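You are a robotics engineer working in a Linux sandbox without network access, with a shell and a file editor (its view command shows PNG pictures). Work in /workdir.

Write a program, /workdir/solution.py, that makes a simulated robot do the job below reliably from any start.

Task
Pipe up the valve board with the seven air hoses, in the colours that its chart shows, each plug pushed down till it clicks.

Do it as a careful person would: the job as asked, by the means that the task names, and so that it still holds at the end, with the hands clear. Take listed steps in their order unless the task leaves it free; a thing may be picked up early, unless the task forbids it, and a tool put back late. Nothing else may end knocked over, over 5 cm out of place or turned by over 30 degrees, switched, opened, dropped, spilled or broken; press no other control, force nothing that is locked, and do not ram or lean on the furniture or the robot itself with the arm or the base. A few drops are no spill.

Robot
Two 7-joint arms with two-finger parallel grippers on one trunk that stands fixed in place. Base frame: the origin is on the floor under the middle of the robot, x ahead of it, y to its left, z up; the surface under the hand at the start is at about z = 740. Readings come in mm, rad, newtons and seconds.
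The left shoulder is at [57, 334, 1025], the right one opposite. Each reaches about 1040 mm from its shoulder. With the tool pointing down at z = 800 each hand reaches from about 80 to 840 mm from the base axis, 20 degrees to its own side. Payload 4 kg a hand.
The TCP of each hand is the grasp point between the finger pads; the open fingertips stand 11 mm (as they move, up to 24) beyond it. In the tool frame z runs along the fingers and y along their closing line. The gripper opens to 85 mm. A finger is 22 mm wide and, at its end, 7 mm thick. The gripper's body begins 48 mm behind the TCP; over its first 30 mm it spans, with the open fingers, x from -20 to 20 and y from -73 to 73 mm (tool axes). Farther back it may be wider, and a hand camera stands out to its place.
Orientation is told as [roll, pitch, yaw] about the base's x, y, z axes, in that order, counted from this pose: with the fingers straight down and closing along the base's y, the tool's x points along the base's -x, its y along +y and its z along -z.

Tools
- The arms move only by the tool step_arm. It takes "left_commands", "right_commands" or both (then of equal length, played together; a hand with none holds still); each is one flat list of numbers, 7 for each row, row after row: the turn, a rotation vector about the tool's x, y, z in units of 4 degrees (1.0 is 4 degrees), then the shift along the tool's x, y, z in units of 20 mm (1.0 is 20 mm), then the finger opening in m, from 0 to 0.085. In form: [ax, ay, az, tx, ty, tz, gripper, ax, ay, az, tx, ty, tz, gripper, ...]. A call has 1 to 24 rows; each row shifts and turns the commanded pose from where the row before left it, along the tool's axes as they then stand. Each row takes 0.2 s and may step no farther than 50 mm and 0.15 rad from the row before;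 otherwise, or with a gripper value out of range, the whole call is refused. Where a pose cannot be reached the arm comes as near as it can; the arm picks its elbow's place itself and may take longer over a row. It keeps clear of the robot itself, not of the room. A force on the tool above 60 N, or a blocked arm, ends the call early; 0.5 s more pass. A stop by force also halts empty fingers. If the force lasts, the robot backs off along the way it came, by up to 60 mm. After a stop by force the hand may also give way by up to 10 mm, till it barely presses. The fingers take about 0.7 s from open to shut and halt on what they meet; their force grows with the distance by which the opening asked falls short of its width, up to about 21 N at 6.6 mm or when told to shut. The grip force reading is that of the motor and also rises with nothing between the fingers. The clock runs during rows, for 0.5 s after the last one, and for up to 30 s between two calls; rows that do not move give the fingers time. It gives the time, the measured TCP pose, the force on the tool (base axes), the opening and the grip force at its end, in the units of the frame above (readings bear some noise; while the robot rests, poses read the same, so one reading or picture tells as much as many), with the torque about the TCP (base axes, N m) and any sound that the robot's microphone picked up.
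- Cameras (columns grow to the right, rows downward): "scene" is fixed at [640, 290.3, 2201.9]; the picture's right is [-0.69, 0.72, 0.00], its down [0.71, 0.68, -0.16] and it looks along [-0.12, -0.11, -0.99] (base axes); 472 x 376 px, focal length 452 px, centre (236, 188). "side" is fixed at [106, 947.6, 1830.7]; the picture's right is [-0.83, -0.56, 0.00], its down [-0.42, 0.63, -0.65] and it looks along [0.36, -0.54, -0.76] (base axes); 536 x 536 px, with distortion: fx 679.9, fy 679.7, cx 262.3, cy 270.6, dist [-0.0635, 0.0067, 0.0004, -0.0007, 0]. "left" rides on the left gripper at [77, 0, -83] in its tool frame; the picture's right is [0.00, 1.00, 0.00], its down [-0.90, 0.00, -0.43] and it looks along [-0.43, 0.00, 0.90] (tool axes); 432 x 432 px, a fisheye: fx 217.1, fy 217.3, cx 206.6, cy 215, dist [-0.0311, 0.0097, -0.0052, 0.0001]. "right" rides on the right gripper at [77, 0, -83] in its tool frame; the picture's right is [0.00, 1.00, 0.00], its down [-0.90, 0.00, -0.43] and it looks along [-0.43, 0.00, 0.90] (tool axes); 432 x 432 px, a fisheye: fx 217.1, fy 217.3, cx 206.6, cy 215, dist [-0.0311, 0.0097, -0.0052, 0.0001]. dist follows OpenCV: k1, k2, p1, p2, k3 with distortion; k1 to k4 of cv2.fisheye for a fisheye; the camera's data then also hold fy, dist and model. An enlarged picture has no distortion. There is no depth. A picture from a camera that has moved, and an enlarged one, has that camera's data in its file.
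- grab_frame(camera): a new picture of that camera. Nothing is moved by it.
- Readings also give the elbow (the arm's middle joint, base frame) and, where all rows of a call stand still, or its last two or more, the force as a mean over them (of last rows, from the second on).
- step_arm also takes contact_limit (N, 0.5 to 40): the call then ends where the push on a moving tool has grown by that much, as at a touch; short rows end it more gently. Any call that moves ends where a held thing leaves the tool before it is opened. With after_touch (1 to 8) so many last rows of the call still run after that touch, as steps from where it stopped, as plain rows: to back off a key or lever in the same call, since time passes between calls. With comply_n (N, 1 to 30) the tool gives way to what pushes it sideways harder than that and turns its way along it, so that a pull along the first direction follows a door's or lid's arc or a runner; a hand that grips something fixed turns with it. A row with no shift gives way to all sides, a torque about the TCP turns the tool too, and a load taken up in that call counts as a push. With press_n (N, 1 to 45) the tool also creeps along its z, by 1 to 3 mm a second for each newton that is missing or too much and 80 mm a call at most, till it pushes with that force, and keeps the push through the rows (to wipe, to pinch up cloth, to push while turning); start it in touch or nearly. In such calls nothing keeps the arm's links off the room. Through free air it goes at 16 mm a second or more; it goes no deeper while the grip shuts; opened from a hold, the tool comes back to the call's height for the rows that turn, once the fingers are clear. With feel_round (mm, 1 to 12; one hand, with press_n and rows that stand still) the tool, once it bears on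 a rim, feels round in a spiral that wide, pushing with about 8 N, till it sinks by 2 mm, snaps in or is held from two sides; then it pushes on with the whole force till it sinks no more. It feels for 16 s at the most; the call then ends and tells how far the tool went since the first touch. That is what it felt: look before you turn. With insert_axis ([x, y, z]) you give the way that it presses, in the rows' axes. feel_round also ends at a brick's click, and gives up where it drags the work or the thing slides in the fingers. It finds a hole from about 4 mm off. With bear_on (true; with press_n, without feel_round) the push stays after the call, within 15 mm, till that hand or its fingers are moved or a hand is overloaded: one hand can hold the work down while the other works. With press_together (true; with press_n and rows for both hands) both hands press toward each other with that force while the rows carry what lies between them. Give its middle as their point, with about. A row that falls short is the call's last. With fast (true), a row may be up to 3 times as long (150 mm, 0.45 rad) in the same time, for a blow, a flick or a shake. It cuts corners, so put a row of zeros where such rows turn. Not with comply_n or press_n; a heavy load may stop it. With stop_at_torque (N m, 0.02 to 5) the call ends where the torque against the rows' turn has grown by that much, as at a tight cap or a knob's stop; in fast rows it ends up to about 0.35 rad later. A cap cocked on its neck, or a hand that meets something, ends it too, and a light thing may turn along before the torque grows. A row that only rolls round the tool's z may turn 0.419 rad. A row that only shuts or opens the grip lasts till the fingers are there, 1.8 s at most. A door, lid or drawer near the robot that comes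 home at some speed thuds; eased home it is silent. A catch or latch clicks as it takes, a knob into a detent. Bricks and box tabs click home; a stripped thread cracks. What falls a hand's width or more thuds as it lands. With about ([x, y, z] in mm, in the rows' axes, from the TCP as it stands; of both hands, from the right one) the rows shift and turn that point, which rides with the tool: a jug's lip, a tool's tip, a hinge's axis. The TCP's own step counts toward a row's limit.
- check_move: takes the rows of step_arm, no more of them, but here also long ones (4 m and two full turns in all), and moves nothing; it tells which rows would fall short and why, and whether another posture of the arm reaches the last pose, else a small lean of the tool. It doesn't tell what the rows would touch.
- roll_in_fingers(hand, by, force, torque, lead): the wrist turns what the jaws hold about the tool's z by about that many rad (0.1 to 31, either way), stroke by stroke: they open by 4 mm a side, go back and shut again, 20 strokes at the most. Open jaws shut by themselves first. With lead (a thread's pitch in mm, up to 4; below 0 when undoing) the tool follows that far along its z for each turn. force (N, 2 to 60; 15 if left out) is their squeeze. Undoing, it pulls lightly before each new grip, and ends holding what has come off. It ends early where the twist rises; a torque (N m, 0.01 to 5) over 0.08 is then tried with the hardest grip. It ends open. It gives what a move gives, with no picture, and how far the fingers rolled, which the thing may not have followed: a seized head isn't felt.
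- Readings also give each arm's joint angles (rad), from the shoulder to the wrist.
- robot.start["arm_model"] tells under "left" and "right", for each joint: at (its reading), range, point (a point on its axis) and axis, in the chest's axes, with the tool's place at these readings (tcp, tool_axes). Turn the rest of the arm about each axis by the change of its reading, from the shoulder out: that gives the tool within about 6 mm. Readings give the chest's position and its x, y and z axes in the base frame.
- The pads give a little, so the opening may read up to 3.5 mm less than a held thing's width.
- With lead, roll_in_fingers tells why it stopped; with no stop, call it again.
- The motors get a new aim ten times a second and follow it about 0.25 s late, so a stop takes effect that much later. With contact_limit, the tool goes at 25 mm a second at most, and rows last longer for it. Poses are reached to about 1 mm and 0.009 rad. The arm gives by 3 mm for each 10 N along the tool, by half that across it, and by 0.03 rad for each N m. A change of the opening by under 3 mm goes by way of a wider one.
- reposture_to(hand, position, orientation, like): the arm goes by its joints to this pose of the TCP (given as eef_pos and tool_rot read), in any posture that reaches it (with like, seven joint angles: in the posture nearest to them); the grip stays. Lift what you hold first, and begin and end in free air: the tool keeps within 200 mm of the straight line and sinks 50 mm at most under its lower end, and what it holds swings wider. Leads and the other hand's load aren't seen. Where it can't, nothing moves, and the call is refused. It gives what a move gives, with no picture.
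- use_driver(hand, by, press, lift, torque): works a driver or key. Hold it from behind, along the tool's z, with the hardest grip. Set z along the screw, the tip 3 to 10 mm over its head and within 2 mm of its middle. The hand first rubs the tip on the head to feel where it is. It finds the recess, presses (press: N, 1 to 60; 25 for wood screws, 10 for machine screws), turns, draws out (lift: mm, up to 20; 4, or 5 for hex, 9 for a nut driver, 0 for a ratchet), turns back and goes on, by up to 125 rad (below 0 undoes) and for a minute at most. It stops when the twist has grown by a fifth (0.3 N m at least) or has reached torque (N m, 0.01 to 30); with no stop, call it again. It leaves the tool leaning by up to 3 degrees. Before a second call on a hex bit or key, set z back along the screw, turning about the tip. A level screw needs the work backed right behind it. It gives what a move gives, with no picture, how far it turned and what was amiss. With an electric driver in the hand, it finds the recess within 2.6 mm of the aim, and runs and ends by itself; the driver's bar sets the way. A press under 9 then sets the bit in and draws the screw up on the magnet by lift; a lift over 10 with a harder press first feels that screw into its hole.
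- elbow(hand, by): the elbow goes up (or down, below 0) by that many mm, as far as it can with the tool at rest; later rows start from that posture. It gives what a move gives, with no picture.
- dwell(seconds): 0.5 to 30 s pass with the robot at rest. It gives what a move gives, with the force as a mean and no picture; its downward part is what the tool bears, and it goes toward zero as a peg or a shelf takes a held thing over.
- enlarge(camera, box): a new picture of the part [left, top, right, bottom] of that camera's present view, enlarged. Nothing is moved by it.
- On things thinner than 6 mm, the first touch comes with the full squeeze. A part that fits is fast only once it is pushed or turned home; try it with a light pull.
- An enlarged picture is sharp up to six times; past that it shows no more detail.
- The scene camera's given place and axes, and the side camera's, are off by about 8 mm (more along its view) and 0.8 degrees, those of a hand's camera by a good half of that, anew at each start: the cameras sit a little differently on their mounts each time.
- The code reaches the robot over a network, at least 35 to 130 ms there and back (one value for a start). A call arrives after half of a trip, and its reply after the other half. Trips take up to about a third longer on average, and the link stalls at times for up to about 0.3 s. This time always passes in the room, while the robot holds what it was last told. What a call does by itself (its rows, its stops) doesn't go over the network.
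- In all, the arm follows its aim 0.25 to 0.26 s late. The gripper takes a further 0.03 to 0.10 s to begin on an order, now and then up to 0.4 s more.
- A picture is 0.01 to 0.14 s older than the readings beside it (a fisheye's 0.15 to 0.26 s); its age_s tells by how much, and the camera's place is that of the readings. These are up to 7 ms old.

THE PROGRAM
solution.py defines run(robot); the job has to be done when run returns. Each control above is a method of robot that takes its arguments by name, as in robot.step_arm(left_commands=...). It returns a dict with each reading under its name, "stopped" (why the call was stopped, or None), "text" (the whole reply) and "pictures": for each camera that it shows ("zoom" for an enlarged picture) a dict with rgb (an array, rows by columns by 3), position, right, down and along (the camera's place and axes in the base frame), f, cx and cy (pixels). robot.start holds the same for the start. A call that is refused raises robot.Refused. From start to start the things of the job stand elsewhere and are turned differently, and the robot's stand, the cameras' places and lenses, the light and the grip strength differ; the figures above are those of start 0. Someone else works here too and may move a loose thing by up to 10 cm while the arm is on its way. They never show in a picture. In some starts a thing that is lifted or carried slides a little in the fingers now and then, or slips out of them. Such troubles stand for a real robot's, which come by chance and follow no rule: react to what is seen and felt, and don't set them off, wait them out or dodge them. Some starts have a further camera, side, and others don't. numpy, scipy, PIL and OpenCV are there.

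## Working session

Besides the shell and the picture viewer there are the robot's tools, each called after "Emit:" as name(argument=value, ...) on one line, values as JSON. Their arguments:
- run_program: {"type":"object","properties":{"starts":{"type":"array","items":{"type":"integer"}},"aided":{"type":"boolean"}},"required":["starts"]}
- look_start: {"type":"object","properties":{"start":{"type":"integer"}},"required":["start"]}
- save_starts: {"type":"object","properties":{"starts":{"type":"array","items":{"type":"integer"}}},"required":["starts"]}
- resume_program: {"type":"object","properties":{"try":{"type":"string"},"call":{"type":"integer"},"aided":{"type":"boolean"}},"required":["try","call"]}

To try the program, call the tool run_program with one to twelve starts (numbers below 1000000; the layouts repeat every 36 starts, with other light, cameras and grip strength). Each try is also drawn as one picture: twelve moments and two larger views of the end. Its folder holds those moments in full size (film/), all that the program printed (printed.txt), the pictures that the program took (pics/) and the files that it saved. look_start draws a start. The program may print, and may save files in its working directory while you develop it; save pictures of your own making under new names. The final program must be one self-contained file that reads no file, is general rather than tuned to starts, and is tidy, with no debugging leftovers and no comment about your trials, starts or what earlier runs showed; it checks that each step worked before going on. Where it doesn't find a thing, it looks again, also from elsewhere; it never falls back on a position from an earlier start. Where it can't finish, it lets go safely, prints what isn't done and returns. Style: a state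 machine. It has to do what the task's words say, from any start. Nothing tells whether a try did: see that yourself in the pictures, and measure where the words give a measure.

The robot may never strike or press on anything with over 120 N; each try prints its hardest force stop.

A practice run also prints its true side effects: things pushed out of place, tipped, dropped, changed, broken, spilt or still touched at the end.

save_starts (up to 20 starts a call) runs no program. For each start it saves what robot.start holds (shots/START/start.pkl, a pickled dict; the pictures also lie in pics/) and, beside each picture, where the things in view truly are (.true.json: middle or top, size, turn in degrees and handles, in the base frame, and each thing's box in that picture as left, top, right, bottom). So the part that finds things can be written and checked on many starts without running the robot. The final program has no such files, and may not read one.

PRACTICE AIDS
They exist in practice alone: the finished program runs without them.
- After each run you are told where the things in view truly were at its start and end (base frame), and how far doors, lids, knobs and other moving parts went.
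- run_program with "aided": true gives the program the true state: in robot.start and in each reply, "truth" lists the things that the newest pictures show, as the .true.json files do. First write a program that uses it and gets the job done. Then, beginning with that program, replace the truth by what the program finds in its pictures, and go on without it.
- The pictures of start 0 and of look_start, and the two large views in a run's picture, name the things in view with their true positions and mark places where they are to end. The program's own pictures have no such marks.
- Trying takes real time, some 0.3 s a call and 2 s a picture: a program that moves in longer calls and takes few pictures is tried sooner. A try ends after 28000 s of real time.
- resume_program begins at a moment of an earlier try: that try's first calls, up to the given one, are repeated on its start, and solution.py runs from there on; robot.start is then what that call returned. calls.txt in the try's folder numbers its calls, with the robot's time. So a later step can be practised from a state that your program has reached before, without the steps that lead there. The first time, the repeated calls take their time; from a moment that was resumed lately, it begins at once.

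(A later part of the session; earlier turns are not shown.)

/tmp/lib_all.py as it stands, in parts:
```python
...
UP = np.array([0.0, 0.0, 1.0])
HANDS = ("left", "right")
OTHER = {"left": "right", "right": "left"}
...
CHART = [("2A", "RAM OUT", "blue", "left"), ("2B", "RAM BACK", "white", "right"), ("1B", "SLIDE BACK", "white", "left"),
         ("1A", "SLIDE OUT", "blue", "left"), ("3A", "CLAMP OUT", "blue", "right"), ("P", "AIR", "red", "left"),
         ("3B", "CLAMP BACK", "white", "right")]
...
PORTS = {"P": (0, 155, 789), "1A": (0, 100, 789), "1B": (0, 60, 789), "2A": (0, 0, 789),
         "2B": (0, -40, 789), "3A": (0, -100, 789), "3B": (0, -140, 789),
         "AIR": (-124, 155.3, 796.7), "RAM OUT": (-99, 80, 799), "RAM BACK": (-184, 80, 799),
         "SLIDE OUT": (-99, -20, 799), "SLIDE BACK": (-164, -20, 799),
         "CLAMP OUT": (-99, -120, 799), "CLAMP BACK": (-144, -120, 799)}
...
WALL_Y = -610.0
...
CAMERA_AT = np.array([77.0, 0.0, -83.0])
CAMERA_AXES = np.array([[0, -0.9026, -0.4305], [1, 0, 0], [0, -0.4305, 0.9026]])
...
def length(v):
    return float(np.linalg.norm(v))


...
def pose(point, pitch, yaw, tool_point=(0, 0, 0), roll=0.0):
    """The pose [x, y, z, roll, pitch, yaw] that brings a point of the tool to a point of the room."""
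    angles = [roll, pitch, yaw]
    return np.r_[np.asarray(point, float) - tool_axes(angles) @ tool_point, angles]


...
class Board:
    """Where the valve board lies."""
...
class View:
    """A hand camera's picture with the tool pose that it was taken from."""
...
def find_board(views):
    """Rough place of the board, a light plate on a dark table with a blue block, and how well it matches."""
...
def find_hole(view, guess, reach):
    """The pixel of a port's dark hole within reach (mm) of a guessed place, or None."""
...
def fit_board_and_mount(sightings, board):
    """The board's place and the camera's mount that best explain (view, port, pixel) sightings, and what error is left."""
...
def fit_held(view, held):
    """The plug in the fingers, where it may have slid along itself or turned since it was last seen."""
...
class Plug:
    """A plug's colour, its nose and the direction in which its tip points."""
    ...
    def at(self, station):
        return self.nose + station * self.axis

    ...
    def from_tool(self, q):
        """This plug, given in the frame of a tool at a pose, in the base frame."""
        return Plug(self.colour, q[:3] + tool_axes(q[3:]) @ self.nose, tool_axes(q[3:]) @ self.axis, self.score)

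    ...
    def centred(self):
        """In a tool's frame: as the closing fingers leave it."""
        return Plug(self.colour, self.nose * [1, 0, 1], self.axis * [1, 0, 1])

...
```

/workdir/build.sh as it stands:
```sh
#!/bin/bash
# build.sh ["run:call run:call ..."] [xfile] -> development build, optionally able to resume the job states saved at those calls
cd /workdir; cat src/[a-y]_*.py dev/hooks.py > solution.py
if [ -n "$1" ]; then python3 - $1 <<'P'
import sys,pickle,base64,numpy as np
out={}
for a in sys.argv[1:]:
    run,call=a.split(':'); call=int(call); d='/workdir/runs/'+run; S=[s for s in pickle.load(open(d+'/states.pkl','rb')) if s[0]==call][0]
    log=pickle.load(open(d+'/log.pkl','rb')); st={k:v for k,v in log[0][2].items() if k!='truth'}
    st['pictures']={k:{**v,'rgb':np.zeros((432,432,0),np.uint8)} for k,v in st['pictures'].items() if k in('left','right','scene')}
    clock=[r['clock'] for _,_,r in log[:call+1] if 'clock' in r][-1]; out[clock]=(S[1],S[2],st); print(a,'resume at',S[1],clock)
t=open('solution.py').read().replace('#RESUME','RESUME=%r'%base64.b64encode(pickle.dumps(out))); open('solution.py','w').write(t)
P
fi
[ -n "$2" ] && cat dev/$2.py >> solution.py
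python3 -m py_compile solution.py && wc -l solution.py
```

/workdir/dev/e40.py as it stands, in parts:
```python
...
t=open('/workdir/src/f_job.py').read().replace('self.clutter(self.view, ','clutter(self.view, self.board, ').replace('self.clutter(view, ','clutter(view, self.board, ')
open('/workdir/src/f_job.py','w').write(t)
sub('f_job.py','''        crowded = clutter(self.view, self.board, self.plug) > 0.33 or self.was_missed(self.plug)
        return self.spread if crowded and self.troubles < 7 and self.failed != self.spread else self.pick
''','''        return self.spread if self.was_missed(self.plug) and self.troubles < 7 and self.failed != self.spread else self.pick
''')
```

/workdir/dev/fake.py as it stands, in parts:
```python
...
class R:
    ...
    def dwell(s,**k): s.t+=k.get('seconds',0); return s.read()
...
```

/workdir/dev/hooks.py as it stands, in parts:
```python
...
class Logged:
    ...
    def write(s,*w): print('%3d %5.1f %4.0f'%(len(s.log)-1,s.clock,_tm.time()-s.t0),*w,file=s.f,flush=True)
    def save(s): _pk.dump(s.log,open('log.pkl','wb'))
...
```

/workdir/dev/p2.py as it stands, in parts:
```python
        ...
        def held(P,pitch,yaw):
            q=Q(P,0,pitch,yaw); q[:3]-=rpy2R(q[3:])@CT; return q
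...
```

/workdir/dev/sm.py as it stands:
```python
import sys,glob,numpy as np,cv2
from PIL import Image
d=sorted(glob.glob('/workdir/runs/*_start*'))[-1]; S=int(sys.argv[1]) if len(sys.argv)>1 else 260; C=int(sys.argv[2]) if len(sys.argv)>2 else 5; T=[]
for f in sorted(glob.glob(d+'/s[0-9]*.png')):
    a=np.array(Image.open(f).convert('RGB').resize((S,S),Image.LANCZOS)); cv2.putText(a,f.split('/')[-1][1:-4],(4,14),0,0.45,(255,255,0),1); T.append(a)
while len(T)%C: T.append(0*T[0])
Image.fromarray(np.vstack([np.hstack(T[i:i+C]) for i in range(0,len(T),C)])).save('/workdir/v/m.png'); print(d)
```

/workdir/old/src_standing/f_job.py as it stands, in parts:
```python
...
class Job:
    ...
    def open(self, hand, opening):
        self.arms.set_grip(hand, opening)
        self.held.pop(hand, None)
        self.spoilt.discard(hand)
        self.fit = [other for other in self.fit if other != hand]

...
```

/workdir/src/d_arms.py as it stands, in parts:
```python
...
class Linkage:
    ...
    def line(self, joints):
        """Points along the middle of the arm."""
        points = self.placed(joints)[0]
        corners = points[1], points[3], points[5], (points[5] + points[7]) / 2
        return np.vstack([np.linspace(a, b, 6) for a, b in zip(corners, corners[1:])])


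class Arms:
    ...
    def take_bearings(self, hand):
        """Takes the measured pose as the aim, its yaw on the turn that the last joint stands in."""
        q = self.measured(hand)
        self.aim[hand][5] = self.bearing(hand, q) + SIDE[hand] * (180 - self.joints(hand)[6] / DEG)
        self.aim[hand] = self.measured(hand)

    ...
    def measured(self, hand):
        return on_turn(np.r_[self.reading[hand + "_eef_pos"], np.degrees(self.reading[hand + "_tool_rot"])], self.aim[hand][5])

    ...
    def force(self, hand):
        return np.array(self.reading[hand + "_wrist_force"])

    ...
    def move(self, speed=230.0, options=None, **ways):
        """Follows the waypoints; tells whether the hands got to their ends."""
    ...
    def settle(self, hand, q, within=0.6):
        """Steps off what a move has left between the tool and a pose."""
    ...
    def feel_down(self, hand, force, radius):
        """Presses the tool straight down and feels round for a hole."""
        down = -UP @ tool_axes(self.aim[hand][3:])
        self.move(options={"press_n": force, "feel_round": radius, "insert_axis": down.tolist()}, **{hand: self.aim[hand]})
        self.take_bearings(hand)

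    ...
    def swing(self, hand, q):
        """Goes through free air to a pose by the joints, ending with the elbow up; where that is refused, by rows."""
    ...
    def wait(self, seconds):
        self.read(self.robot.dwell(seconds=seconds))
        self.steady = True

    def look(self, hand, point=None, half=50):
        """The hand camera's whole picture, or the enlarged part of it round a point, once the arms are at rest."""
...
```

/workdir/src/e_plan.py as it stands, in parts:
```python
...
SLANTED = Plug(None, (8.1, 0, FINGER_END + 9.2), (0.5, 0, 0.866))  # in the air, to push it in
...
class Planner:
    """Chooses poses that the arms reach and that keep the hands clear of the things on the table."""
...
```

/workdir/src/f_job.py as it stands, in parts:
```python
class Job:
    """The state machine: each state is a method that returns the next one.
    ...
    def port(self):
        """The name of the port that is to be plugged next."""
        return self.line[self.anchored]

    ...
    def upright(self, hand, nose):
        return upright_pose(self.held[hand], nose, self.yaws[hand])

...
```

```bash
cd /workdir && cat src/b_board.py; cat dev/q2.py; cat dev/ed.py
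```

```text
def find_board(views):
    """Rough place of the board, a light plate on a dark table with a blue block, and how well it matches."""
    cell = 4.0
    grid = level_grid((100, -700), (1200, 700), PLATE_Z, cell)
    light, blue, count = (np.zeros(grid.shape[:2], np.float32) for _ in range(3))
    for view in views:
        pixels = view.project(grid)
        seen = view.shows(pixels)
        grey = view.sample(view.rgb, pixels).min(axis=2).astype(np.float32)
        light += seen * np.clip((grey - 125) / 30, -1, 1)
        rgb = view.sample(view.rgb, view.project(grid + UP * 30)).astype(np.float32)
        blue += seen * np.clip((rgb[..., 2] - rgb[..., 0] - 20) / 30, 0, 1)
        count += seen
    light, blue = light / np.maximum(count, 1), blue / np.maximum(count, 1)
    half = 80
    spots = level_grid((-half * cell,) * 2, ((half + 1) * cell,) * 2, 0, cell)
    best = (-np.inf, None)
    for yaw in np.arange(-30, 30.1, 2):
        x, y, _ = np.moveaxis(Board(0, 0, yaw).to_board(spots), 2, 0)
        depth = np.minimum(x - PLATE[0], np.minimum(y - PLATE[2], PLATE[3] - y))
        rim = (np.sign(depth) * (np.abs(depth) < 24) * (x < -20)).astype(np.float32)
        block = (np.hypot(x - PORTS["AIR"][0], y - PORTS["AIR"][1]) < 22).astype(np.float32)
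        score = (cv2.filter2D(light, -1, rim / np.abs(rim).sum(), borderType=cv2.BORDER_CONSTANT)
                 + 0.3 * cv2.filter2D(blue, -1, block / block.sum(), borderType=cv2.BORDER_CONSTANT))
        i, j = np.unravel_index(score.argmax(), score.shape)
        if score[i, j] > best[0]:
            best = (float(score[i, j]), Board(*grid[i, j, :2], yaw))
    return best[1], best[0]


def find_hole(view, guess, reach):
    """The pixel of a port's dark hole within reach (mm) of a guessed place, or None."""
    cell = 0.25
    half = reach + 8
    grid = level_grid(guess[:2] - half, guess[:2] + half, guess[2], cell)
    pixels = view.project(grid)
    if not view.shows(view.project(guess), 15):
        return None
    grey = view.sample(view.rgb, pixels).astype(np.float32).mean(axis=2)
    radius = np.hypot(*np.mgrid[-28:29, -28:29]) * cell
    match = cv2.matchTemplate(grey, np.clip(radius - HOLE_R, -0.5, 0.5).astype(np.float32), cv2.TM_CCOEFF_NORMED,
                              mask=(radius < 7).astype(np.float32))
    match = np.nan_to_num(match, posinf=0)
    i, j = np.unravel_index(match.argmax(), match.shape)
    if match[i, j] < 0.75:
        return None
    centre = grid[i + 28, j + 28]
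    spokes = np.array([heading(a) for a in range(0, 360, 10)])
    steps = np.arange(2.5, 5.55, 0.1)
    whole = view.rgb.astype(np.float32).mean(axis=2)
    for _ in range(2):
        profile = view.sample(whole, view.project(centre + spokes[:, None] * steps[:, None]))
        rise = np.maximum(np.diff(profile, axis=1), 0) ** 2 + 1e-6
        rim = rise @ (steps[:-1] + 0.05) / rise.sum(axis=1)
        design = np.c_[spokes[:, :2], np.ones(len(spokes))]
        fit = np.linalg.lstsq(design, rim, rcond=None)[0]
        centre = centre + np.r_[fit[:2], 0]
    if np.std(rim - design @ fit) > 0.15 or abs(fit[2] - HOLE_R) > 0.5:
        return None
    return view.project(centre)


def fit_board_and_mount(sightings, board):
    """The board's place and the camera's mount that best explain (view, port, pixel) sightings, and what error is left."""
    def unpack(x):
        return Board(*x[:4]), (CAMERA_AT + x[4:7], turn(x[7:10]) @ CAMERA_AXES)

    def errors(x):
        fitted, mount = unpack(x)
        misses = [(view.mounted(mount).project(fitted.port(name)) - pixel) * 2000 / view.f
                  for view, name, pixel in sightings]
        return np.r_[np.ravel(misses), x[3] / 0.1, x[4:7] / 5, x[7:10] / 0.01]

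    start = np.r_[board.origin[:2], board.yaw, np.zeros(7)]
    fit = least_squares(errors, start, loss="soft_l1", x_scale=np.r_[np.ones(7), np.full(3, 0.005)])
    return (*unpack(fit.x), float(np.median(np.abs(fit.fun))))
import glob,re,numpy as np
rows=[]
for f in sorted(glob.glob('/workdir/runs/03[38]_*/notes.txt')+glob.glob('/workdir/runs/040_*/notes.txt')):
    cur={}
    for l in open(f):
        m=re.match(r' *(\d+) +\S+ +\d+ (entered|felt|pushed) (.+?) (-?\d+ )?\[([^\]]*)\](.*)',l)
        if not m: continue
        v=np.array(m[5].split(),float); k=m[2]
        F=re.search(r'\[([^\]]*)\]',m[6]); F=np.array(F[1].split(),float) if F else None
        if k=='entered': cur=dict(run=f.split('/')[-2],call=int(m[1]),port=m[3],e=v,eF=F,st='True' in m[6],n=cur.get('n',0)+1 if 'p' not in cur else 1); rows.append(cur)
        elif k=='felt': cur['f']=v
        elif 'p' not in cur: cur['p']=v; cur['snap']='snap' in m[6]; cur['pF']=F
import pickle; pickle.dump(rows,open('/tmp/ins.pkl','wb'))
def h(name,x): 
    if not len(x): return
    x=np.array(x); b=np.arange(np.floor(x.min()),x.max()+1,1); print(name,len(x),' '.join('%d:%d'%(a,c) for a,c in zip(b,np.histogram(x,np.r_[b,b[-1]+1])[0]) if c))
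h('entered, not stopped',[r['e'][2] for r in rows if not r['st']])
h('entered, stopped',[r['e'][2] for r in rows if r['st']])
h('felt z',[r['f'][2] for r in rows if 'f' in r])
h('felt drop',[r['e'][2]-r['f'][2] for r in rows if 'f' in r])
h('pushed z',[r['p'][2] for r in rows if 'p' in r])
for r in rows:
    if ('p' in r and not r['snap']) or r['n']>1: print(r['run'],r['call'],r['port'],r['n'],r['e'],r['eF'],r.get('f'),r.get('p'),r.get('snap'))
def sub(f,a,b,n=1):
    f='/workdir/src/'+f; t=open(f).read(); assert a in t,(f,a); open(f,'w').write(t.replace(a,b,n))
def between(f,a,b,new):
    f='/workdir/src/'+f; t=open(f).read(); i=t.index(a); j=t.index(b,i) if b else len(t); open(f,'w').write(t[:i]+new+t[j:])
```

Emit:
save_starts(starts=[114,116,112])

```text
shots/114: start.pkl, pics/000_scene.true.json, pics/000_right.true.json, pics/000_left.true.json, pics/000_side.true.json
shots/116: start.pkl, pics/000_scene.true.json, pics/000_right.true.json, pics/000_left.true.json, pics/000_side.true.json
shots/112: start.pkl, pics/000_scene.true.json, pics/000_right.true.json, pics/000_left.true.json, pics/000_side.true.json
```

```bash
cd /workdir && ls runs/052_start114/pics/*.json | xargs -n1 basename | sort -n | head -14 | tr '\n' ' '; cat runs/052_start114/pics/009_left.json; echo; sed -n 1,60p src/c_plugs.py; cat dev/lib.py | head -30
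```

```text
000_left.json 000_right.json 000_scene.json 000_side.json 001_left.json 002_right.json 009_left.json 013_left.json 017_left.json 023_right.json 027_right.json 031_right.json 036_left.json 040_zoom.json {"position": [604.7, 100.4, 1012.7], "right": [-0.1746, -0.9846, -0.0027], "down": [-0.8881, 0.1563, 0.4323], "along": [-0.4252, 0.0779, -0.9018], "f": 217.1, "cx": 206.6, "cy": 215.0, "fy": 217.3, "dist": [-0.0311, 0.0097, -0.0052, 0.0001], "model": "fisheye", "age_s": 0.17}


# A plug, along its axis from the front of its coloured body (its nose).
TIP_LENGTH, TIP_R = 12.0, 4.0
BODY_LENGTH, BODY_R = 28.0, 6.5
FERRULE_LENGTH, FERRULE_R = 7.0, 3.75
HOSE_LENGTH = 350.0
LYING_Z = TABLE_Z + BODY_R
COLOURS = ("red", "blue", "white")


class Plug:
    """A plug's colour, its nose and the direction in which its tip points."""

    def __init__(self, colour, nose, axis, score=0.0):
        self.colour = colour
        self.nose = np.asarray(nose, float)
        self.axis = unit(axis)
        self.score = score

    def at(self, station):
        return self.nose + station * self.axis

    @property
    def middle(self):
        return self.at(-BODY_LENGTH / 2)

    @property
    def level(self):
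        """The direction of the tip as seen from above."""
        return unit(self.axis * [1, 1, 0])

    def from_tool(self, q):
        """This plug, given in the frame of a tool at a pose, in the base frame."""
        return Plug(self.colour, q[:3] + tool_axes(q[3:]) @ self.nose, tool_axes(q[3:]) @ self.axis, self.score)

    def to_tool(self, q):
        return Plug(self.colour, (self.nose - q[:3]) @ tool_axes(q[3:]), self.axis @ tool_axes(q[3:]), self.score)

    def shifted(self, by):
        return Plug(self.colour, self.nose + by, self.axis, self.score)

    def dipped(self, dip):
        axis = self.level * np.cos(dip * DEG) - UP * np.sin(dip * DEG)
        return Plug(self.colour, self.middle + axis * BODY_LENGTH / 2, axis)

    def centred(self):
        """In a tool's frame: as the closing fingers leave it."""
        return Plug(self.colour, self.nose * [1, 0, 1], self.axis * [1, 0, 1])

    def grounded(self, board, eye):
        """In the base frame: moved along its line of sight onto the table or the plate, unless it is well above them."""
        ends = np.array([self.at(station) for station in (TIP_LENGTH, 0, -BODY_LENGTH)])
        gap = np.min(ends[:, 2] - np.array([TIP_R, BODY_R, BODY_R]) * np.cos(self.dip * DEG) - board.floor(ends))
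        return self.shifted(-gap * (eye - self.nose) / (eye - self.nose)[2]) if gap < 4 else self

    @property
    def slant(self):
        """In a tool's frame: the angle from the fingers' direction toward the camera."""
        return float(np.degrees(np.arctan2(self.axis[0], self.axis[2])))
import glob,pickle,json,time
_src=''.join(open(f).read() for f in sorted(glob.glob('/workdir/src/[a-y]_*.py')))
open('/tmp/lib_all.py','w').write(_src)
exec(compile(_src,'/tmp/lib_all.py','exec'),globals())
def shot(i): return pickle.load(open('/workdir/shots/%d/start.pkl'%i,'rb'))
def tile(ims,n,name='/workdir/v/m.png'):
    ims=list(ims)
    while len(ims)%n: ims.append(np.zeros_like(ims[0]))
    cv2.imwrite(name,np.vstack([np.hstack(ims[i:i+n]) for i in range(0,len(ims),n)])[...,::-1])
np.set_printoptions(linewidth=200,suppress=True,precision=2)
def views_of(path):
    log=pickle.load(open(path,'rb')); out=[]; last=log[0][2]
    for n,k,r in log:
        if 'left_eef_pos' in r: last=r
        if n in('grab_frame','enlarge') and k['camera'] in HANDS:
            v=View(list(r['pictures'].values())[0],last[k['camera']+'_eef_pos']); v.hand=k['camera']; v.truth=r.get('truth'); v.reading=last; out.append(v)
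    return out
def draw(v,plugs,scale=1,im=None):
    im=cv2.resize(v.rgb,None,fx=scale,fy=scale,interpolation=cv2.INTER_CUBIC) if im is None else im
    for p in plugs:
        for u in v.project(body_outline(p,v.position)[0])*scale: cv2.circle(im,(int(u[0]),int(u[1])),1 if scale*v.f>500 else 0,(0,255,0),-1)
        u=v.project(p.at(12))*scale; cv2.circle(im,(int(u[0]),int(u[1])),2,(255,255,0),-1)
    return im
```

```bash
cd /workdir && cat > dev/hx.py <<'E'
# hx.py run hand line-index anchored pic[,pic..] : harness (dev/x12.py) to resume a try of the final build, body from dev/body.py
import sys,base64,os
from lib import *
from PIL import Image
run,hand,li,anch,pics=sys.argv[1],sys.argv[2],int(sys.argv[3]),int(sys.argv[4]),sys.argv[5].split(',')
D='/workdir/runs/%s/pics/'%run
def view(name,mount=(CAMERA_AT,CAMERA_AXES)):
    p=json.load(open(D+name+'.json')); p['rgb']=np.array(Image.open(D+name+'.png').convert('RGB'))
    tool=np.column_stack([p[k] for k in('right','down','along')])@CAMERA_AXES.T
    return View(p,np.array(p['position'])-tool@CAMERA_AT,mount)
names=sorted((os.path.basename(f)[:-4] for f in glob.glob(D+'*.png')),key=lambda n:int(n.split('_')[0]))
wide=[n for n in names if not n.startswith('000') and 'zoom' not in n]
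b0,_=find_board([view(n) for n in wide[:2]]); mount={}; B=[]
for h,ns in (('left',wide[2:5]),('right',wide[5:8])):
    S=[]
    for n in ns:
        v=view(n); S+=[(v,p,u) for p in PORTS for u in [find_hole(v,b0.port(p),15)] if u is not None]
    b,mount[h],e=fit_board_and_mount(S,b0); B.append(np.r_[b.origin[:2],b.yaw,b.origin[2]]); print(h,len(S),B[-1],mount[h][0],e)
B=np.mean(B,axis=0); held=Plug(CHART[li][2],SLANTED.nose,SLANTED.axis); first=None
for n in pics:
    now=fit_held(view(n+'_zoom',mount[hand]),held); print(n,now.nose,now.middle,'slant %.1f score %.2f'%(now.slant,now.score))
    if first is None or length(now.middle-held.middle)>3 or abs(now.slant-held.slant)>7: held=now.centred()
    first=first or held
st=pickle.load(open('/workdir/shots/%s/start.pkl'%run.split('start')[1],'rb')); st={k:v for k,v in st.items() if k!='truth'}
st['pictures']={k:{**v,'rgb':np.zeros((432,432,0),np.uint8)} for k,v in st['pictures'].items() if k in('left','right','scene')}
blob=dict(start=st,board=B,mount=mount,held=(first.colour,first.nose,first.axis),hand=hand,li=li,anch=anch)
open('/workdir/dev/x12.py','w').write('''
def run(robot):
    import base64
    Z=_pk.loads(base64.b64decode(%r))
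    robot=Logged(robot); robot.states=[]; real=robot.start; robot.start=Z['start']; job=Job(robot); arms=job.arms
    arms.reading=real if 'left_eef_pos' in real else robot.dwell(seconds=0.5)
    for h in HANDS: arms.take_bearings(h)
    job.board=Board(*Z['board']); job.planner=Planner(arms,job.board,job.seated); job.calibrated=True; arms.wall_y=job.board.origin[1]+WALL_Y; arms.mount=Z['mount']
    job.line=CHART[Z['li']]; job.seated|={p for l in CHART[:Z['li']] for p in l[:2]}|({job.line[0]} if Z['anch'] else set())
    hand=job.hand=Z['hand']; job.fit=[hand]; arms.grip[hand]=0; arms.grip[OTHER[hand]]=24
    job.held[hand]=Plug(*Z['held']); job.yaws[hand]=arms.aim[hand][5]; port=job.board.port(job.port)
    def see(w,h=hand,half=50):
        v=arms.look(h,port+12*UP,half); T=[t for t in robot.truth if t['name']==job.held.get(hand,SLANTED).colour or 'plug' in t['name']]; t=min(T,key=lambda t:length(np.array(t['centre'])-port-12*UP))
        from PIL import Image; see.n+=1; Image.fromarray(v.rgb).save('s%%02d_%%s.png'%%(see.n,w))
        print(w,'true',np.array(t['centre'])-port,'tilt',t.get('tilt'),'est',job.held[hand].from_tool(arms.measured(hand)).at(-11.5)-port if hand in job.held else '','F',arms.force(hand))
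    see.n=0
    try:
%s
    except Exception: print(_tb.format_exc()[-400:])
    robot.save()
'''%(base64.b64encode(pickle.dumps(blob)),''.join('        '+l for l in open('/workdir/dev/body.py'))))
E
mkdir -p old/src_051 && cp src/* old/src_051/ && cp old/src_041/* src/
cat > dev/body.py <<'E'
see('start')
arms.settle(hand, job.upright(hand, port + 16 * UP), within=0.5); see('settled')
arms.move(options={"contact_limit": 3}, **{hand: job.upright(hand, port + 4 * UP)}); see('touch')
arms.feel_down(hand, 6, 6); print([l for l in arms.reading['text'].splitlines() if 'touch' in l or 'felt' in l]); see('felt')
E
./py dev/hx.py 052_start114 right 2 1 356,411,418,427,442,456,470 && ./build.sh "" x12
```

```text
left 32 [703.06  60.65   0.06  -0.52] [ 77.42   4.76 -88.63] 0.5630765905315097
right 33 [704.06  59.25  -0.04  -0.65] [ 72.32  -1.81 -83.34] 0.7181065483299638
356 [ 8.51 -0.36 34.98] [ 2.03 -0.36 22.57] slant 27.6 score 0.69
411 [ 8.59 -0.25 35.1 ] [ 1.89 -0.25 22.81] slant 28.6 score 0.65
418 [ 6.46 -0.54 34.04] [ 0.2  -0.54 21.51] slant 26.5 score 0.62
427 [ 9.59 -0.23 29.49] [ 0.   -0.23 19.29] slant 43.2 score 0.50
442 [10.17  0.12 28.77] [ 0.09  0.12 19.06] slant 46.1 score 0.49
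456 [ 4.09 -0.34 24.45] [-5.18 -0.34 13.96] slant 41.4 score 0.44
470 [10.83  0.23 27.42] [ 0.8   0.23 17.65] slant 45.8 score 0.58
1842 solution.py
```

Emit:
resume_program(try="052_start114", call=367, aided=true)

```text
start 114: the program ran to its end; ended at 577 s after 11 calls; force stops 0; side effects: ah white4 a is still touched; picture: runs/054_start114/film.png
truly, at the start (base frame, mm): red air hose middle [496.0, 464.0, 743.0]; red hose plug middle [470.0, 354.0, 746.0], turned 176.0 degrees; red hose plug middle [510.0, 351.0, 746.0], turned -3.0 degrees; blue air hose middle [577.0, 407.0, 743.0]; blue hose plug middle [555.0, 296.0, 746.0], turned 179.0 degrees; blue hose plug middle [595.0, 295.0, 746.0], turned 0.0 degrees; blue air hose middle [651.0, -333.0, 743.0]; blue hose plug middle [601.0, -230.0, 746.0], turned -164.0 degrees; blue hose plug middle [639.0, -219.0, 746.0], turned 16.0 degrees; blue air hose middle [793.0, 424.0, 743.0]; blue hose plug middle [744.0, 322.0, 746.0], turned 162.0 degrees; blue hose plug middle [783.0, 310.0, 746.0], turned -17.0 degrees; white air hose middle [464.0, -316.0, 743.0]; white hose plug middle [458.0, -203.0, 746.0], turned 172.0 degrees; white hose plug middle [498.0, -208.0, 746.0], turned 172.0 degrees; white air hose middle [637.0, 462.0, 743.0]
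truly, at the end (base frame, mm): red air hose middle [496.0, 464.0, 743.0]; red hose plug middle [470.0, 354.0, 746.0], turned 176.0 degrees; red hose plug middle [510.0, 351.0, 746.0], turned -3.0 degrees; blue air hose middle [630.0, 70.0, 822.0]; blue hose plug middle [605.0, 140.0, 810.0], turned 79.0 degrees; blue hose plug middle [704.0, 60.0, 800.0], turned 175.0 degrees; blue air hose middle [651.0, -333.0, 743.0]; blue hose plug middle [601.0, -230.0, 746.0], turned -164.0 degrees; blue hose plug middle [639.0, -219.0, 746.0], turned 16.0 degrees; blue air hose middle [793.0, 424.0, 743.0]; blue hose plug middle [744.0, 322.0, 746.0], turned 162.0 degrees; blue hose plug middle [783.0, 310.0, 746.0], turned -17.0 degrees; white air hose middle [640.0, 127.0, 846.0]; white hose plug middle [704.0, 21.0, 800.0], turned 83.0 degrees; white hose plug middle [520.0, 140.0, 810.0], turned 118.0 degrees; white air hose middle [650.0, 47.0, 837.0]
start true [-19.6 100.1  11.6] tilt 1 est [ 5.8  1.  29.5] F [ 0.  -0.4  0.3]
settled true [-19.6 100.1  11.6] tilt 1 est [-1.1 -0.6 27.6] F [-0.4  0.2  2.1]
touch true [-19.6 100.1  11.6] tilt 1 est [-1.3 -0.4 27.4] F [-0.3  0.   0. ]
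['the right tool went since the first touch: [0.7, 1.8, -9.2]']
felt true [-19.6 100.1  11.6] tilt 1 est [ 0.8  1.8 17.6] F [-4.9 -2.3  6.4]
```

```bash
cd /workdir && ./py dev/sm.py 320 4 && cat runs/054_start114/notes.txt; ./py - <<'E'
import pickle,numpy as np
log=pickle.load(open('/workdir/runs/054_start114/log.pkl','rb'))
for n,k,r in log[1:]:
    if 'right_eef_pos' in r: print(n,{a:b for a,b in k.items() if 'commands' not in a},r['clock'],r['right_eef_pos'],np.round(np.degrees(r['right_tool_rot']),1),r['right_wrist_force'],r['right_wrist_torque'],r['right_opening'],r['right_gripper_force'],r['stopped'])
E
```

```text
/workdir/runs/054_start114
  9 576.1   24    >> the right tool went since the first touch: [0.7, 1.8, -9.2]
  9 576.1   24    force right [-4.8, -1.3, 6.3]
 10 577.2   25    force right [-4.9, -2.3, 6.4]
step_arm {} 554.7 [530.8, 39.7, 849.9] [  0.4 -27.5   5.9] [-1.4, -0.5, 1.0] [-0.02, 0.03, -0.01] 13.1 20.6 None
step_arm {} 555.5 [530.4, 39.1, 849.7] [ -0.2 -27.6   6.1] [1.5, 0.8, 2.1] [0.04, -0.08, -0.01] 13.1 20.6 None
dwell {'seconds': 0.5} 556.6 [529.9, 38.5, 849.5] [ -0.3 -27.5   6.1] [-0.4, 0.2, 2.1] [-0.01, -0.07, 0.0] 13.1 20.2 None
step_arm {'contact_limit': 3} 557.7 [528.8, 38.4, 848.1] [ -0.4 -27.2   6.2] [-1.3, -0.4, 0.4] [-0.04, 0.08, 0.01] 13.1 20.7 stopped in row 1 (right hand): the force on the tool changed by as much as was asked; the commanded pose now lies on the row's line, as far along as the tool got
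dwell {'seconds': 0.5} 558.8 [529.7, 38.7, 849.3] [ -0.3 -27.4   6.2] [-0.3, 0.0, 0.0] [-0.01, 0.0, -0.03] 13.1 20.6 None
step_arm {'press_n': 6, 'feel_round': 6, 'insert_axis': [0.45644892593634323, 0.006228196443539544, 0.8897278165712361]} 576.1 [531.5, 41.2, 839.4] [ -0.1 -28.    3.7] [-4.8, -1.3, 6.3] [-0.01, -0.04, 0.01] 13.1 20.9 None
dwell {'seconds': 0.5} 577.2 [531.5, 41.2, 839.4] [ -0.1 -28.1   3.7] [-4.9, -2.3, 6.4] [-0.07, -0.01, -0.03] 13.1 20.4 None
```

View /workdir/v/m.png

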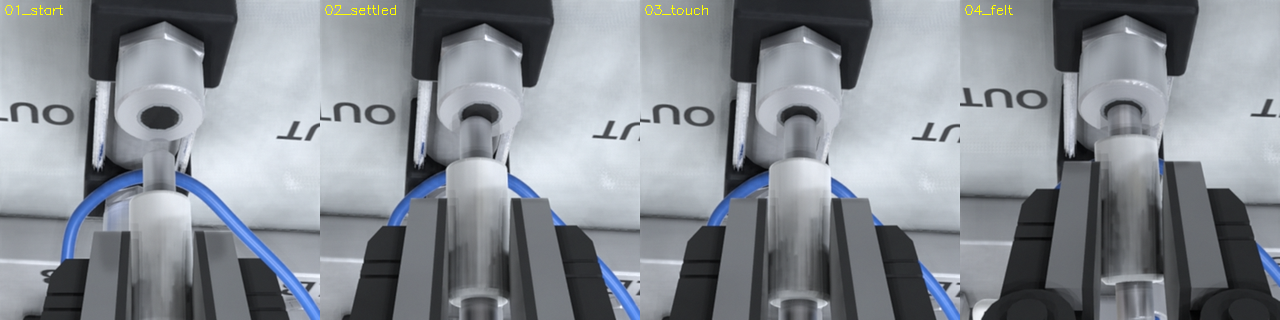

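```bash
cd /workdir && ./py dev/q2.py; ./py - <<'E'
import pickle,numpy as np
np.set_printoptions(precision=1,suppress=True,linewidth=200)
R=pickle.load(open('/tmp/ins.pkl','rb'))
print(len(R))
for r in R:
    if r['st'] and r['e'][2]>13.5: print(r['run'],r['call'],r['port'],r['e'],r['eF'],r.get('f'),r.get('p'),r.get('snap'))
import collections
print(collections.Counter((r['port'],r['st'] and r['e'][2]>8) for r in R))
log=pickle.load(open('/workdir/runs/054_start114/log.pkl','rb'))
for n,k,r in log[1:]:
    if 'right_eef_pos' in r: print(r['right_joint angles'],r['right_elbow'],r['left_elbow'],r['left_eef_pos'])
E
```

```text
entered, stopped 511 6:24 7:138 8:73 9:76 10:112 11:67 12:13 13:4 14:2 15:1 16:1
felt z 347 1:3 2:10 3:72 4:170 5:75 6:10 7:2 8:2 9:1 10:1 11:1
felt drop 347 1:1 2:2 3:30 4:69 5:122 6:83 7:31 8:6 10:1 11:1 12:1
pushed z 505 -9:1 -7:2 -6:7 -5:3 -4:3 -3:3 -2:10 -1:293 0:166 1:9 2:4 3:3 6:1
033_start49 244 2B 1 [ 0.  -0.7 10.4] [-1.5 -2.2  0.2] [0.7 2.  2.8] [1.2 4.4 1.2] False
033_start50 824 CLAMP BACK 1 [ 0.3 -1.2 11.2] [-0.4  0.7  0.4] [-0.6  1.1  5.4] [-0.9  1.4  3.6] False
033_start56 371 SLIDE BACK 2 [-0.3  0.2 14.1] [-0.7 -0.4  0.6] [-7.9  0.5  5.9] None None
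033_start56 379 SLIDE BACK 3 [ 0.4 -0.5 13.7] [-0.8  0.3 -0.3] [ 5.5 -1.1  1.7] [ 8.7 -0.7  0.2] False
033_start56 393 SLIDE BACK 1 [-0.9 -1.  12.8] [-0.1  0.5  0.4] [ 4.3 -1.6  1. ] [ 6.5 -2.5 -0.3] False
033_start56 415 SLIDE BACK 2 [ 1.2  0.3 13.7] [0.8 0.8 0.7] [8.6 5.6 9.1] None None
033_start56 423 SLIDE BACK 3 [-0.3  1.2 11.6] [-1.   0.5  0.1] [-7.   0.5  3.6] None None
033_start56 432 SLIDE BACK 4 [ 1.2 -0.3 11.3] [-0.9 -0.4 -0.3] [0.9 0.  7.7] [1.6 0.1 6. ] False
033_start62 258 2B 1 [-0.3 -0.6  7.6] [-0.5 -1.3 -0.7] None [-0.2 -0.6  3.3] False
038_start39 807 CLAMP BACK 1 [ 0.9 -0.7 10.8] [-0.4  0.3  0. ] [-2.6  0.6  5.4] [-2.4  0.5  1.3] False
038_start48 345 SLIDE BACK 1 [ 0.1  0.7 10.5] [-0.7 -0.3  0.7] [-2.2  0.7  4.9] [-2.3  0.6  2.4] False
038_start85 138 RAM OUT 2 [ 0.9 -0.1 11.5] [1.7 0.7 1.9] [1.6 0.8 8.5] [ 1.1  0.5 -0. ] True
038_start85 554 3A 1 [-0.2 -0.6 10.3] [ 0.   0.3 -1.4] [-0.5 -1.1  5.4] [-0.2 -1.   2.2] False
040_start57 366 1B 1 [0.  0.6 7.9] [ 0.5  2.  -0.6] None [0.1 0.2 3.7] False
040_start65 843 3B 1 [ 0.  -0.1  8.7] [0.5 0.6 0.1] [-0.1  1.5  3.8] [0.4 4.7 2. ] False
040_start71 275 RAM BACK 1 [ 0.2 -0.2 10.5] [-0.2 -0.6  1.2] [-2.3 -0.8  5.1] [-2.1 -0.5  1.2] False
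511
033_start56 363 SLIDE BACK [-0.2  0.8 14.7] [-2.  -0.3  1.1] [-2.8 -0.2  8.8] None None
033_start56 371 SLIDE BACK [-0.3  0.2 14.1] [-0.7 -0.4  0.6] [-7.9  0.5  5.9] None None
033_start56 379 SLIDE BACK [ 0.4 -0.5 13.7] [-0.8  0.3 -0.3] [ 5.5 -1.1  1.7] [ 8.7 -0.7  0.2] False
033_start56 407 SLIDE BACK [-0.4  0.7 16.5] [-0.2 -0.5  0.7] [-4.9 -2.8 10.2] None None
033_start56 415 SLIDE BACK [ 1.2  0.3 13.7] [0.8 0.8 0.7] [8.6 5.6 9.1] None None
040_start66 458 SLIDE OUT [ 0.3  0.9 13.8] [ 0.6  0.  -0.3] [-0.5  0.   7.8] [-0.1  0.1  2.2] True
040_start69 468 SLIDE OUT [ 0.4  0.2 15.2] [ 0.9 -0.7  0.7] [-1.2  0.1  5. ] [-0.5  0.2 -0.4] True
Counter({('SLIDE OUT', np.True_): 32, ('SLIDE BACK', np.True_): 30, ('RAM BACK', np.True_): 27, ('AIR', np.True_): 27, ('CLAMP BACK', np.True_): 26, ('CLAMP OUT', np.True_): 26, ('RAM OUT', np.True_): 26, ('3B', np.True_): 25, ('2B', np.True_): 24, ('3A', np.True_): 22, ('1A', np.True_): 22, ('2A', np.True_): 21, ('1B', np.False_): 20, ('P', np.False_): 18, ('P', np.True_): 17, ('1B', np.True_): 16, ('2A', np.False_): 15, ('3A', np.False_): 15, ('1A', np.False_): 14, ('SLIDE BACK', np.False_): 13, ('2B', np.False_): 12, ('RAM OUT', np.False_): 11, ('3B', np.False_): 11, ('CLAMP OUT', np.False_): 10, ('CLAMP BACK', np.False_): 10, ('RAM BACK', np.False_): 9, ('AIR', np.False_): 8, ('SLIDE OUT', np.False_): 4})
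[0.89, 0.681, 0.11, 1.698, 0.559, 0.45, 1.96] [230.6, -128.6, 1351.4] [275.7, 378.6, 1383.4] [573.9, 449.9, 984.5]
[0.897, 0.682, 0.117, 1.696, 0.564, 0.457, 1.957] [228.7, -124.1, 1354.2] [275.7, 378.6, 1383.4] [573.9, 449.8, 984.5]
[0.897, 0.682, 0.115, 1.698, 0.564, 0.459, 1.957] [230.6, -127.5, 1352.7] [275.7, 378.6, 1383.4] [573.9, 449.8, 984.5]
[0.894, 0.684, 0.108, 1.696, 0.564, 0.464, 1.958] [231.5, -126.6, 1350.2] [275.7, 378.6, 1383.4] [573.9, 449.8, 984.5]
[0.894, 0.682, 0.112, 1.696, 0.565, 0.461, 1.955] [230.5, -126.7, 1349.1] [275.7, 378.6, 1383.4] [573.9, 449.9, 984.4]
[0.92, 0.71, 0.131, 1.689, 0.593, 0.456, 1.873] [229.0, -115.7, 1346.9] [275.7, 378.6, 1383.4] [573.7, 449.8, 984.6]
[0.92, 0.71, 0.133, 1.689, 0.593, 0.454, 1.871] [229.8, -113.7, 1342.7] [275.7, 378.6, 1383.4] [573.8, 449.8, 984.6]
```

```bash
cd /workdir && cat > dev/j1.py <<'E'
import pickle,glob,numpy as np
np.set_printoptions(precision=2,suppress=True,linewidth=200)
rows=[]
for f in sorted(glob.glob('/workdir/runs/03[38]_*/log.pkl')+glob.glob('/workdir/runs/040_*/log.pkl')):
    log=pickle.load(open(f,'rb')); last=None
    for i,(n,k,r) in enumerate(log):
        if 'right_eef_pos' not in r: continue
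        if last is not None and n=='dwell':
            for h in ('left','right'):
                de=np.linalg.norm(np.subtract(r[h+'_elbow'],last[h+'_elbow'])); dp=np.linalg.norm(np.subtract(r[h+'_eef_pos'],last[h+'_eef_pos']))
                rows.append((f.split('/')[-2],i,h,de,dp,np.array(r[h+'_elbow']),np.array(r[h+'_joint angles']),np.array(r[h+'_eef_pos']),np.linalg.norm(r[h+'_wrist_force']),lastn))
        last=r; lastn=n
pickle.dump(rows,open('/tmp/jit.pkl','wb'))
de=np.array([r[3] for r in rows]); dp=np.array([r[4] for r in rows]); print(len(rows),np.percentile(de,[50,90,99,99.9]),np.percentile(dp,[50,90,99,99.9]))
for r in rows:
    if r[7][2]<880 and r[4]>0.7: print(r[0],r[1],r[2],'%.1f %.1f'%(r[3],r[4]),r[5],r[6],r[7],'%.1f'%r[8])
E
./py dev/j1.py | cut -c1-190 | head -70
```

```text
11370 [0.   3.41 6.15 7.79] [0.1  0.54 0.95 1.32]
033_start41 138 right 2.4 0.8 [ 191.6  -48.3 1310.2] [1.15 0.82 0.18 1.44 0.59 0.84 1.4 ] [494.7  93.3 851.4] 1.2
033_start41 156 right 4.1 1.0 [ 385.3 -301.3 1290.7] [ 0.11  0.89  0.02  1.31 -0.02  0.95  1.05] [ 636.4 -272.2  795.9] 0.5
033_start41 432 left 4.9 1.0 [ 370.5  321.5 1310.1] [ 0.05  0.83 -0.04  1.47 -0.7   0.92 -1.2 ] [602.  116.7 840.1] 1.0
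033_start41 446 right 4.5 0.9 [ 196.8 -146.7 1376.5] [0.96 0.58 0.19 2.02 1.26 0.24 1.31] [493.  -11.4 850.9] 0.8
033_start41 632 left 4.1 0.7 [ 365.7  344.  1308.5] [-0.04  0.82 -0.03  1.48 -0.67  0.97 -1.13] [603.9 174.5 842.3] 1.2
033_start41 733 right 2.1 1.1 [ 369.7 -338.9 1307.1] [-0.01  0.83 -0.05  1.49 -0.73  0.94 -1.12] [ 602.1 -138.7  842. ] 0.9
033_start41 747 left 3.7 0.8 [ 201.1  106.1 1352.5] [ 1.03  0.68 -0.02  1.72  0.87  0.56  1.52] [ 451.7 -109.1  852.6] 0.7
033_start49 34 left 2.5 1.0 [ 367.4  313.1 1312.4] [ 0.07  0.82  0.04  1.26 -0.03  1.06  1.19] [641.2 298.2 848.6] 0.9
033_start49 37 left 3.3 0.9 [ 418.2  325.2 1246.1] [ 0.03  1.02  0.05  1.02 -0.05  1.1   1.14] [698.7 324.6 794. ] 1.0
033_start49 114 left 0.0 1.0 [ 400.2  287.8 1274.9] [ 0.14  0.93 -0.04  1.22 -0.63  1.   -1.38] [652.8  72.1 840.2] 0.7
033_start49 148 right 0.0 1.0 [ 197.5 -301.3 1419. ] [ 0.24  0.35 -0.14  2.21  0.08  0.59  1.31] [ 352.8 -221.1  849.6] 1.7
033_start49 370 left 4.7 0.7 [ 396.4  317.5 1277.6] [ 0.05  0.92 -0.02  1.24 -0.63  1.04 -1.29] [655.1 128.4 840.6] 0.2
033_start49 402 left 0.0 1.0 [ 335.6  357.1 1341.2] [-0.09  0.72 -0.1   1.71  0.1   0.72  1.58] [540.8 338.9 796.3] 0.7
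033_start49 765 right 1.1 0.7 [ 296.4 -338.2 1373.1] [-0.02  0.59  0.03  1.99 -0.03  0.56 -0.11] [ 463.3 -343.9  797.2] 0.3
033_start49 828 right 0.0 1.0 [ 394.8 -278.3 1273.8] [ 0.17  0.94 -0.04  1.21 -0.63  0.98 -1.41] [653.4 -52.8 840.6] 1.4
033_start50 129 right 5.0 0.7 [ 224.1  -42.1 1286.6] [1.07 0.9  0.15 1.26 0.54 0.81 1.66] [543.3 141.3 852.5] 1.4
033_start50 146 right 2.3 0.8 [ 314.5 -288.4 1355.9] [ 0.19  0.67 -0.11  1.83  0.11  0.65  1.49] [ 490.  -211.7  795.8] 0.7
033_start50 246 left 0.9 0.8 [ 353.9  352.  1327.7] [-0.06  0.78 -0.04  1.56  0.03  0.81  1.49] [580.4 346.1 798.7] 0.7
033_start50 392 left 5.8 0.8 [ 397.1  351.  1274. ] [-0.04  0.94 -0.03  1.2   0.03  1.    1.4 ] [664.7 344.4 796. ] 0.7
033_start50 614 left 0.0 0.9 [ 231.5   80.8 1319.5] [0.98 0.79 0.1  1.52 0.73 0.7  1.49] [544.9 -63.  849.5] 0.6
033_start50 715 right 0.0 1.0 [ 207.5  -31.3 1283.9] [1.13 0.92 0.16 1.25 0.5  0.68 1.91] [518.6 213.  846.5] 0.6
033_start50 732 right 6.2 1.0 [ 355.  -280.4 1319.8] [ 0.18  0.8  -0.06  1.3   0.06  1.04  1.32] [ 619.8 -210.9  850.4] 0.7
033_start50 735 right 3.1 0.8 [ 411.  -278.5 1251.4] [ 0.16  1.01 -0.07  1.04  0.07  1.1   1.39] [ 683.5 -210.7  796.8] 0.4
033_start51 37 left 0.0 0.8 [ 419.1  292.1 1237.4] [ 0.12  1.04 -0.01  0.96  0.01  1.14  1.25] [704.5 246.9 796.6] 0.8
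033_start51 133 right 2.2 0.7 [ 231.2 -293.2 1407.6] [ 0.24  0.42 -0.09  2.06  0.05  0.66  1.21] [ 403.6 -218.8  850.6] 0.6
033_start51 239 left 0.0 1.0 [ 379.1  314.7 1301. ] [ 0.07  0.86 -0.02  1.38  0.02  0.9   1.28] [622.8 284.6 796.9] 0.5
033_start51 331 right 1.7 0.8 [ 209.  -127.9 1364.5] [0.96 0.63 0.29 1.86 0.55 0.28 1.98] [530.1 -10.8 850.9] 0.8
033_start51 476 right 3.2 1.0 [ 407.2 -294.2 1262.5] [ 0.11  0.97  0.01  1.13 -0.67  0.98 -1.49] [703.6 -99.8 841.8] 1.1
033_start51 511 right 3.3 0.7 [ 354.7 -306.8 1325.6] [ 0.1   0.78 -0.06  1.35  0.05  1.01  1.4 ] [ 618.3 -255.5  848.9] 1.2
033_start51 601 left 4.1 1.4 [ 223.9   84.8 1322.4] [1.   0.78 0.16 1.53 0.56 0.49 1.93] [ 546.9 -109.8  851.8] 1.3
033_start51 622 left 3.2 0.8 [ 289.5  306.9 1377.6] [ 0.13  0.58  0.02  1.75 -0.02  0.81  1.12] [515.4 274.4 849.1] 0.7
033_start51 730 left 3.4 0.9 [ 293.7  339.1 1373.1] [-0.02  0.59 -0.06  2.    0.06  0.55  2.45] [457.3 318.1 797.1] 0.4
033_start53 102 left 1.6 0.8 [ 387.4  279.2 1279.9] [ 0.17  0.92 -0.    1.27 -0.72  0.79 -1.62] [699.7  69.1 841. ] 1.2
033_start53 247 left 2.6 0.9 [ 310.9  371.6 1362.8] [-0.15  0.65 -0.14  1.62  0.11  0.88  1.89] [553.6 358.  852.3] 0.8
033_start53 570 right 0.0 0.8 [ 409.5 -278.4 1257.4] [ 0.17  0.99 -0.01  1.12 -0.7   0.94 -1.53] [702.4 -50.5 840.2] 0.9
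033_start53 712 right 1.7 0.7 [ 436.  -269.5 1199.3] [ 0.17  1.14 -0.03  0.74  0.03  1.26  1.32] [ 729.2 -204.1  794.4] 1.4
033_start56 32 left 1.5 0.8 [ 236.8  352.5 1403. ] [-0.1   0.44 -0.15  2.04  0.1   0.67  1.8 ] [429.1 321.2 849.2] 0.7
033_start56 452 left 1.2 0.7 [ 403.5  356.8 1266.2] [-0.06  0.96 -0.09  1.17  0.09  1.02  1.69] [670.4 341.3 793.7] 1.0
033_start56 662 right 0.0 0.8 [ 371.3 -278.5 1305.9] [ 0.17  0.84 -0.06  1.43 -0.68  0.86 -1.34] [603.2 -52.  839.5] 0.8
033_start56 797 right 1.7 1.2 [ 302.9 -278.9 1364.7] [ 0.23  0.63 -0.04  1.64  0.02  0.87  1.29] [ 529.6 -202.6  851.5] 1.0
033_start56 881 right 5.2 0.7 [ 376.  -313.1 1302.9] [ 0.06  0.85 -0.07  1.46 -0.76  0.91 -1.18] [604.7 -90.2 840.9] 1.2
033_start56 895 left 0.0 1.0 [ 188.4  121.8 1367.9] [1.04 0.61 0.04 1.89 1.   0.47 1.39] [446.9 -56.5 851.6] 1.4
033_start59 31 left 1.3 0.7 [ 325.2  302.8 1347.9] [ 0.12  0.69 -0.04  1.53  0.04  0.92  1.4 ] [572.1 255.8 848.9] 0.7
033_start59 326 left 2.9 0.7 [ 259.7  316.  1396. ] [ 0.1   0.49 -0.07  1.92  0.05  0.73  1.55] [462.  267.3 851. ] 0.4
033_start59 695 right 3.0 0.7 [ 365.2 -334.2 1312.9] [ 0.01  0.82 -0.03  1.47 -0.67  0.95 -1.18] [ 604.2 -150.7  842.5] 0.3
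033_start59 824 right 0.0 0.7 [ 183.4  -67.3 1331.8] [1.14 0.75 0.09 1.63 0.83 0.64 1.42] [469.6 115.6 849.7] 0.8
033_start60 152 right 2.4 0.7 [ 223.1  -95.3 1332.9] [0.98 0.75 0.   1.6  0.78 0.81 1.27] [495.5  42.6 849.7] 0.5
033_start60 171 right 2.3 0.7 [ 372.3 -345.7 1307.6] [-0.03  0.84 -0.16  1.45  0.15  0.87  1.92] [ 607.2 -295.4  795.7] 0.9
033_start60 407 left 3.5 0.8 [ 348.1  273.9 1324.9] [ 0.22  0.77 -0.07  1.36  0.05  1.01  1.28] [599.9 189.9 849.2] 0.7
033_start60 410 left 0.0 1.6 [ 401.3  267.6 1263.2] [ 0.19  0.98 -0.08  1.11  0.08  1.06  1.37] [664.6 191.  797.7] 0.8
033_start60 514 left 5.0 0.8 [ 373.8  300.7 1303.7] [ 0.1   0.85 -0.08  1.45 -0.72  0.88 -1.24] [603.4  72.3 841.1] 0.7
033_start60 528 right 4.2 0.7 [ 194.  -155.1 1382.5] [0.94 0.55 0.23 2.06 1.12 0.28 1.33] [493.8 -59.7 850.5] 1.2
033_start60 780 right 0.0 0.7 [ 203.1 -324.4 1419.1] [ 0.07  0.34 -0.01  2.22  0.01  0.58  0.96] [ 371.9 -304.4  849. ] 1.0
033_start62 287 left 2.2 0.9 [ 314.2  359.1 1360. ] [-0.1   0.65 -0.07  1.61  0.05  0.88  1.58] [557.5 352.8 850.4] 1.3
033_start62 357 left 4.2 1.2 [ 405.   310.4 1265.5] [ 0.07  0.96  0.02  1.15 -0.66  1.   -1.46] [702. 131. 839.] 0.9
033_start62 389 left 2.3 1.2 [ 365.9  345.1 1315.9] [-0.03  0.81 -0.05  1.28  0.05  1.05  1.54] [636.1 334.1 849.4] 0.2
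033_start62 512 right 0.0 0.7 [ 258.1 -126.6 1338. ] [0.82 0.73 0.13 1.63 0.62 0.35 2.05] [593.7  41.2 851.5] 1.3
033_start62 636 right 3.4 0.8 [ 388.3 -264.4 1278.7] [ 0.21  0.92 -0.    1.24 -0.68  0.78 -1.68] [701.2 -50.6 843.6] 0.4
033_start62 651 left 0.0 0.8 [ 245.7   84.9 1311.5] [0.94 0.81 0.24 1.46 0.42 0.55 1.99] [597.4 -60.1 851.1] 0.8
033_start62 759 right 5.6 0.9 [ 382.6 -255.8 1288.3] [ 0.25  0.9  -0.02  1.1   0.02  1.15  1.14] [ 654.2 -176.5  850.2] 0.3
033_start62 917 left 0.0 0.7 [ 302.2  412.6 1356.6] [-0.3   0.66 -0.22  1.88  0.23  0.63  2.7 ] [488.7 394.1 795.2] 0.6
033_start62 946 left 0.0 0.8 [ 348.4  345.2 1335.6] [-0.04  0.75 -0.03  1.62  0.03  0.77  1.95] [564.9 339.4 798.4] 0.6
033_start62 975 left 2.4 0.8 [ 284.1  355.2 1381.4] [-0.09  0.56 -0.01  1.79  0.    0.79  2.  ] [505.1 363.4 849.5] 1.2
033_start62 978 left 5.7 0.7 [ 343.1  344.9 1332.9] [-0.04  0.75 -0.02  1.62  0.01  0.78  1.95] [565.4 339.1 798.9] 0.8
033_start63 32 left 2.8 0.9 [ 219.6  275.4 1407.7] [ 0.38  0.42 -0.04  2.06  0.04  0.66  0.78] [392.2 185.5 851.5] 1.6
033_start63 232 right 7.2 0.9 [ 368.6 -306.4 1305.4] [ 0.09  0.83 -0.07  1.45 -0.68  0.9  -1.26] [602.8 -91.2 842. ] 0.5
033_start63 267 left 2.8 0.7 [ 350.8  285.6 1322.9] [ 0.17  0.78 -0.07  1.56  0.07  0.8   1.37] [568.9 219.9 796.6] 0.9
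033_start63 378 left 5.1 1.0 [ 320.   336.2 1354.5] [ 0.    0.68 -0.13  1.56  0.1   0.91  1.76] [567.3 286.4 851.6] 1.0
033_start63 468 right 0.0 0.7 [ 196.2 -155.7 1382.8] [0.93 0.55 0.21 2.06 1.15 0.3  1.3 ] [494.7 -61.8 852.1] 0.6Exception ignored on flushing sys.stdout:
BrokenPipeError: [Errno 32] Broken pipe
```

```bash
cd /workdir && cat > dev/body.py <<'E'
print(arms.measured(hand),arms.force(hand))
for _ in range(4): arms.wait(0.5); print(arms.measured(hand)[:3],arms.force(hand))
see('own')
arms.swing('left',pose(port+(-10,155,106),-30,270)); see('side','left',50)
E
./py dev/hx.py 052_start114 right 2 1 356 >/dev/null && ./build.sh "" x12
```

```text
1842 solution.py
```

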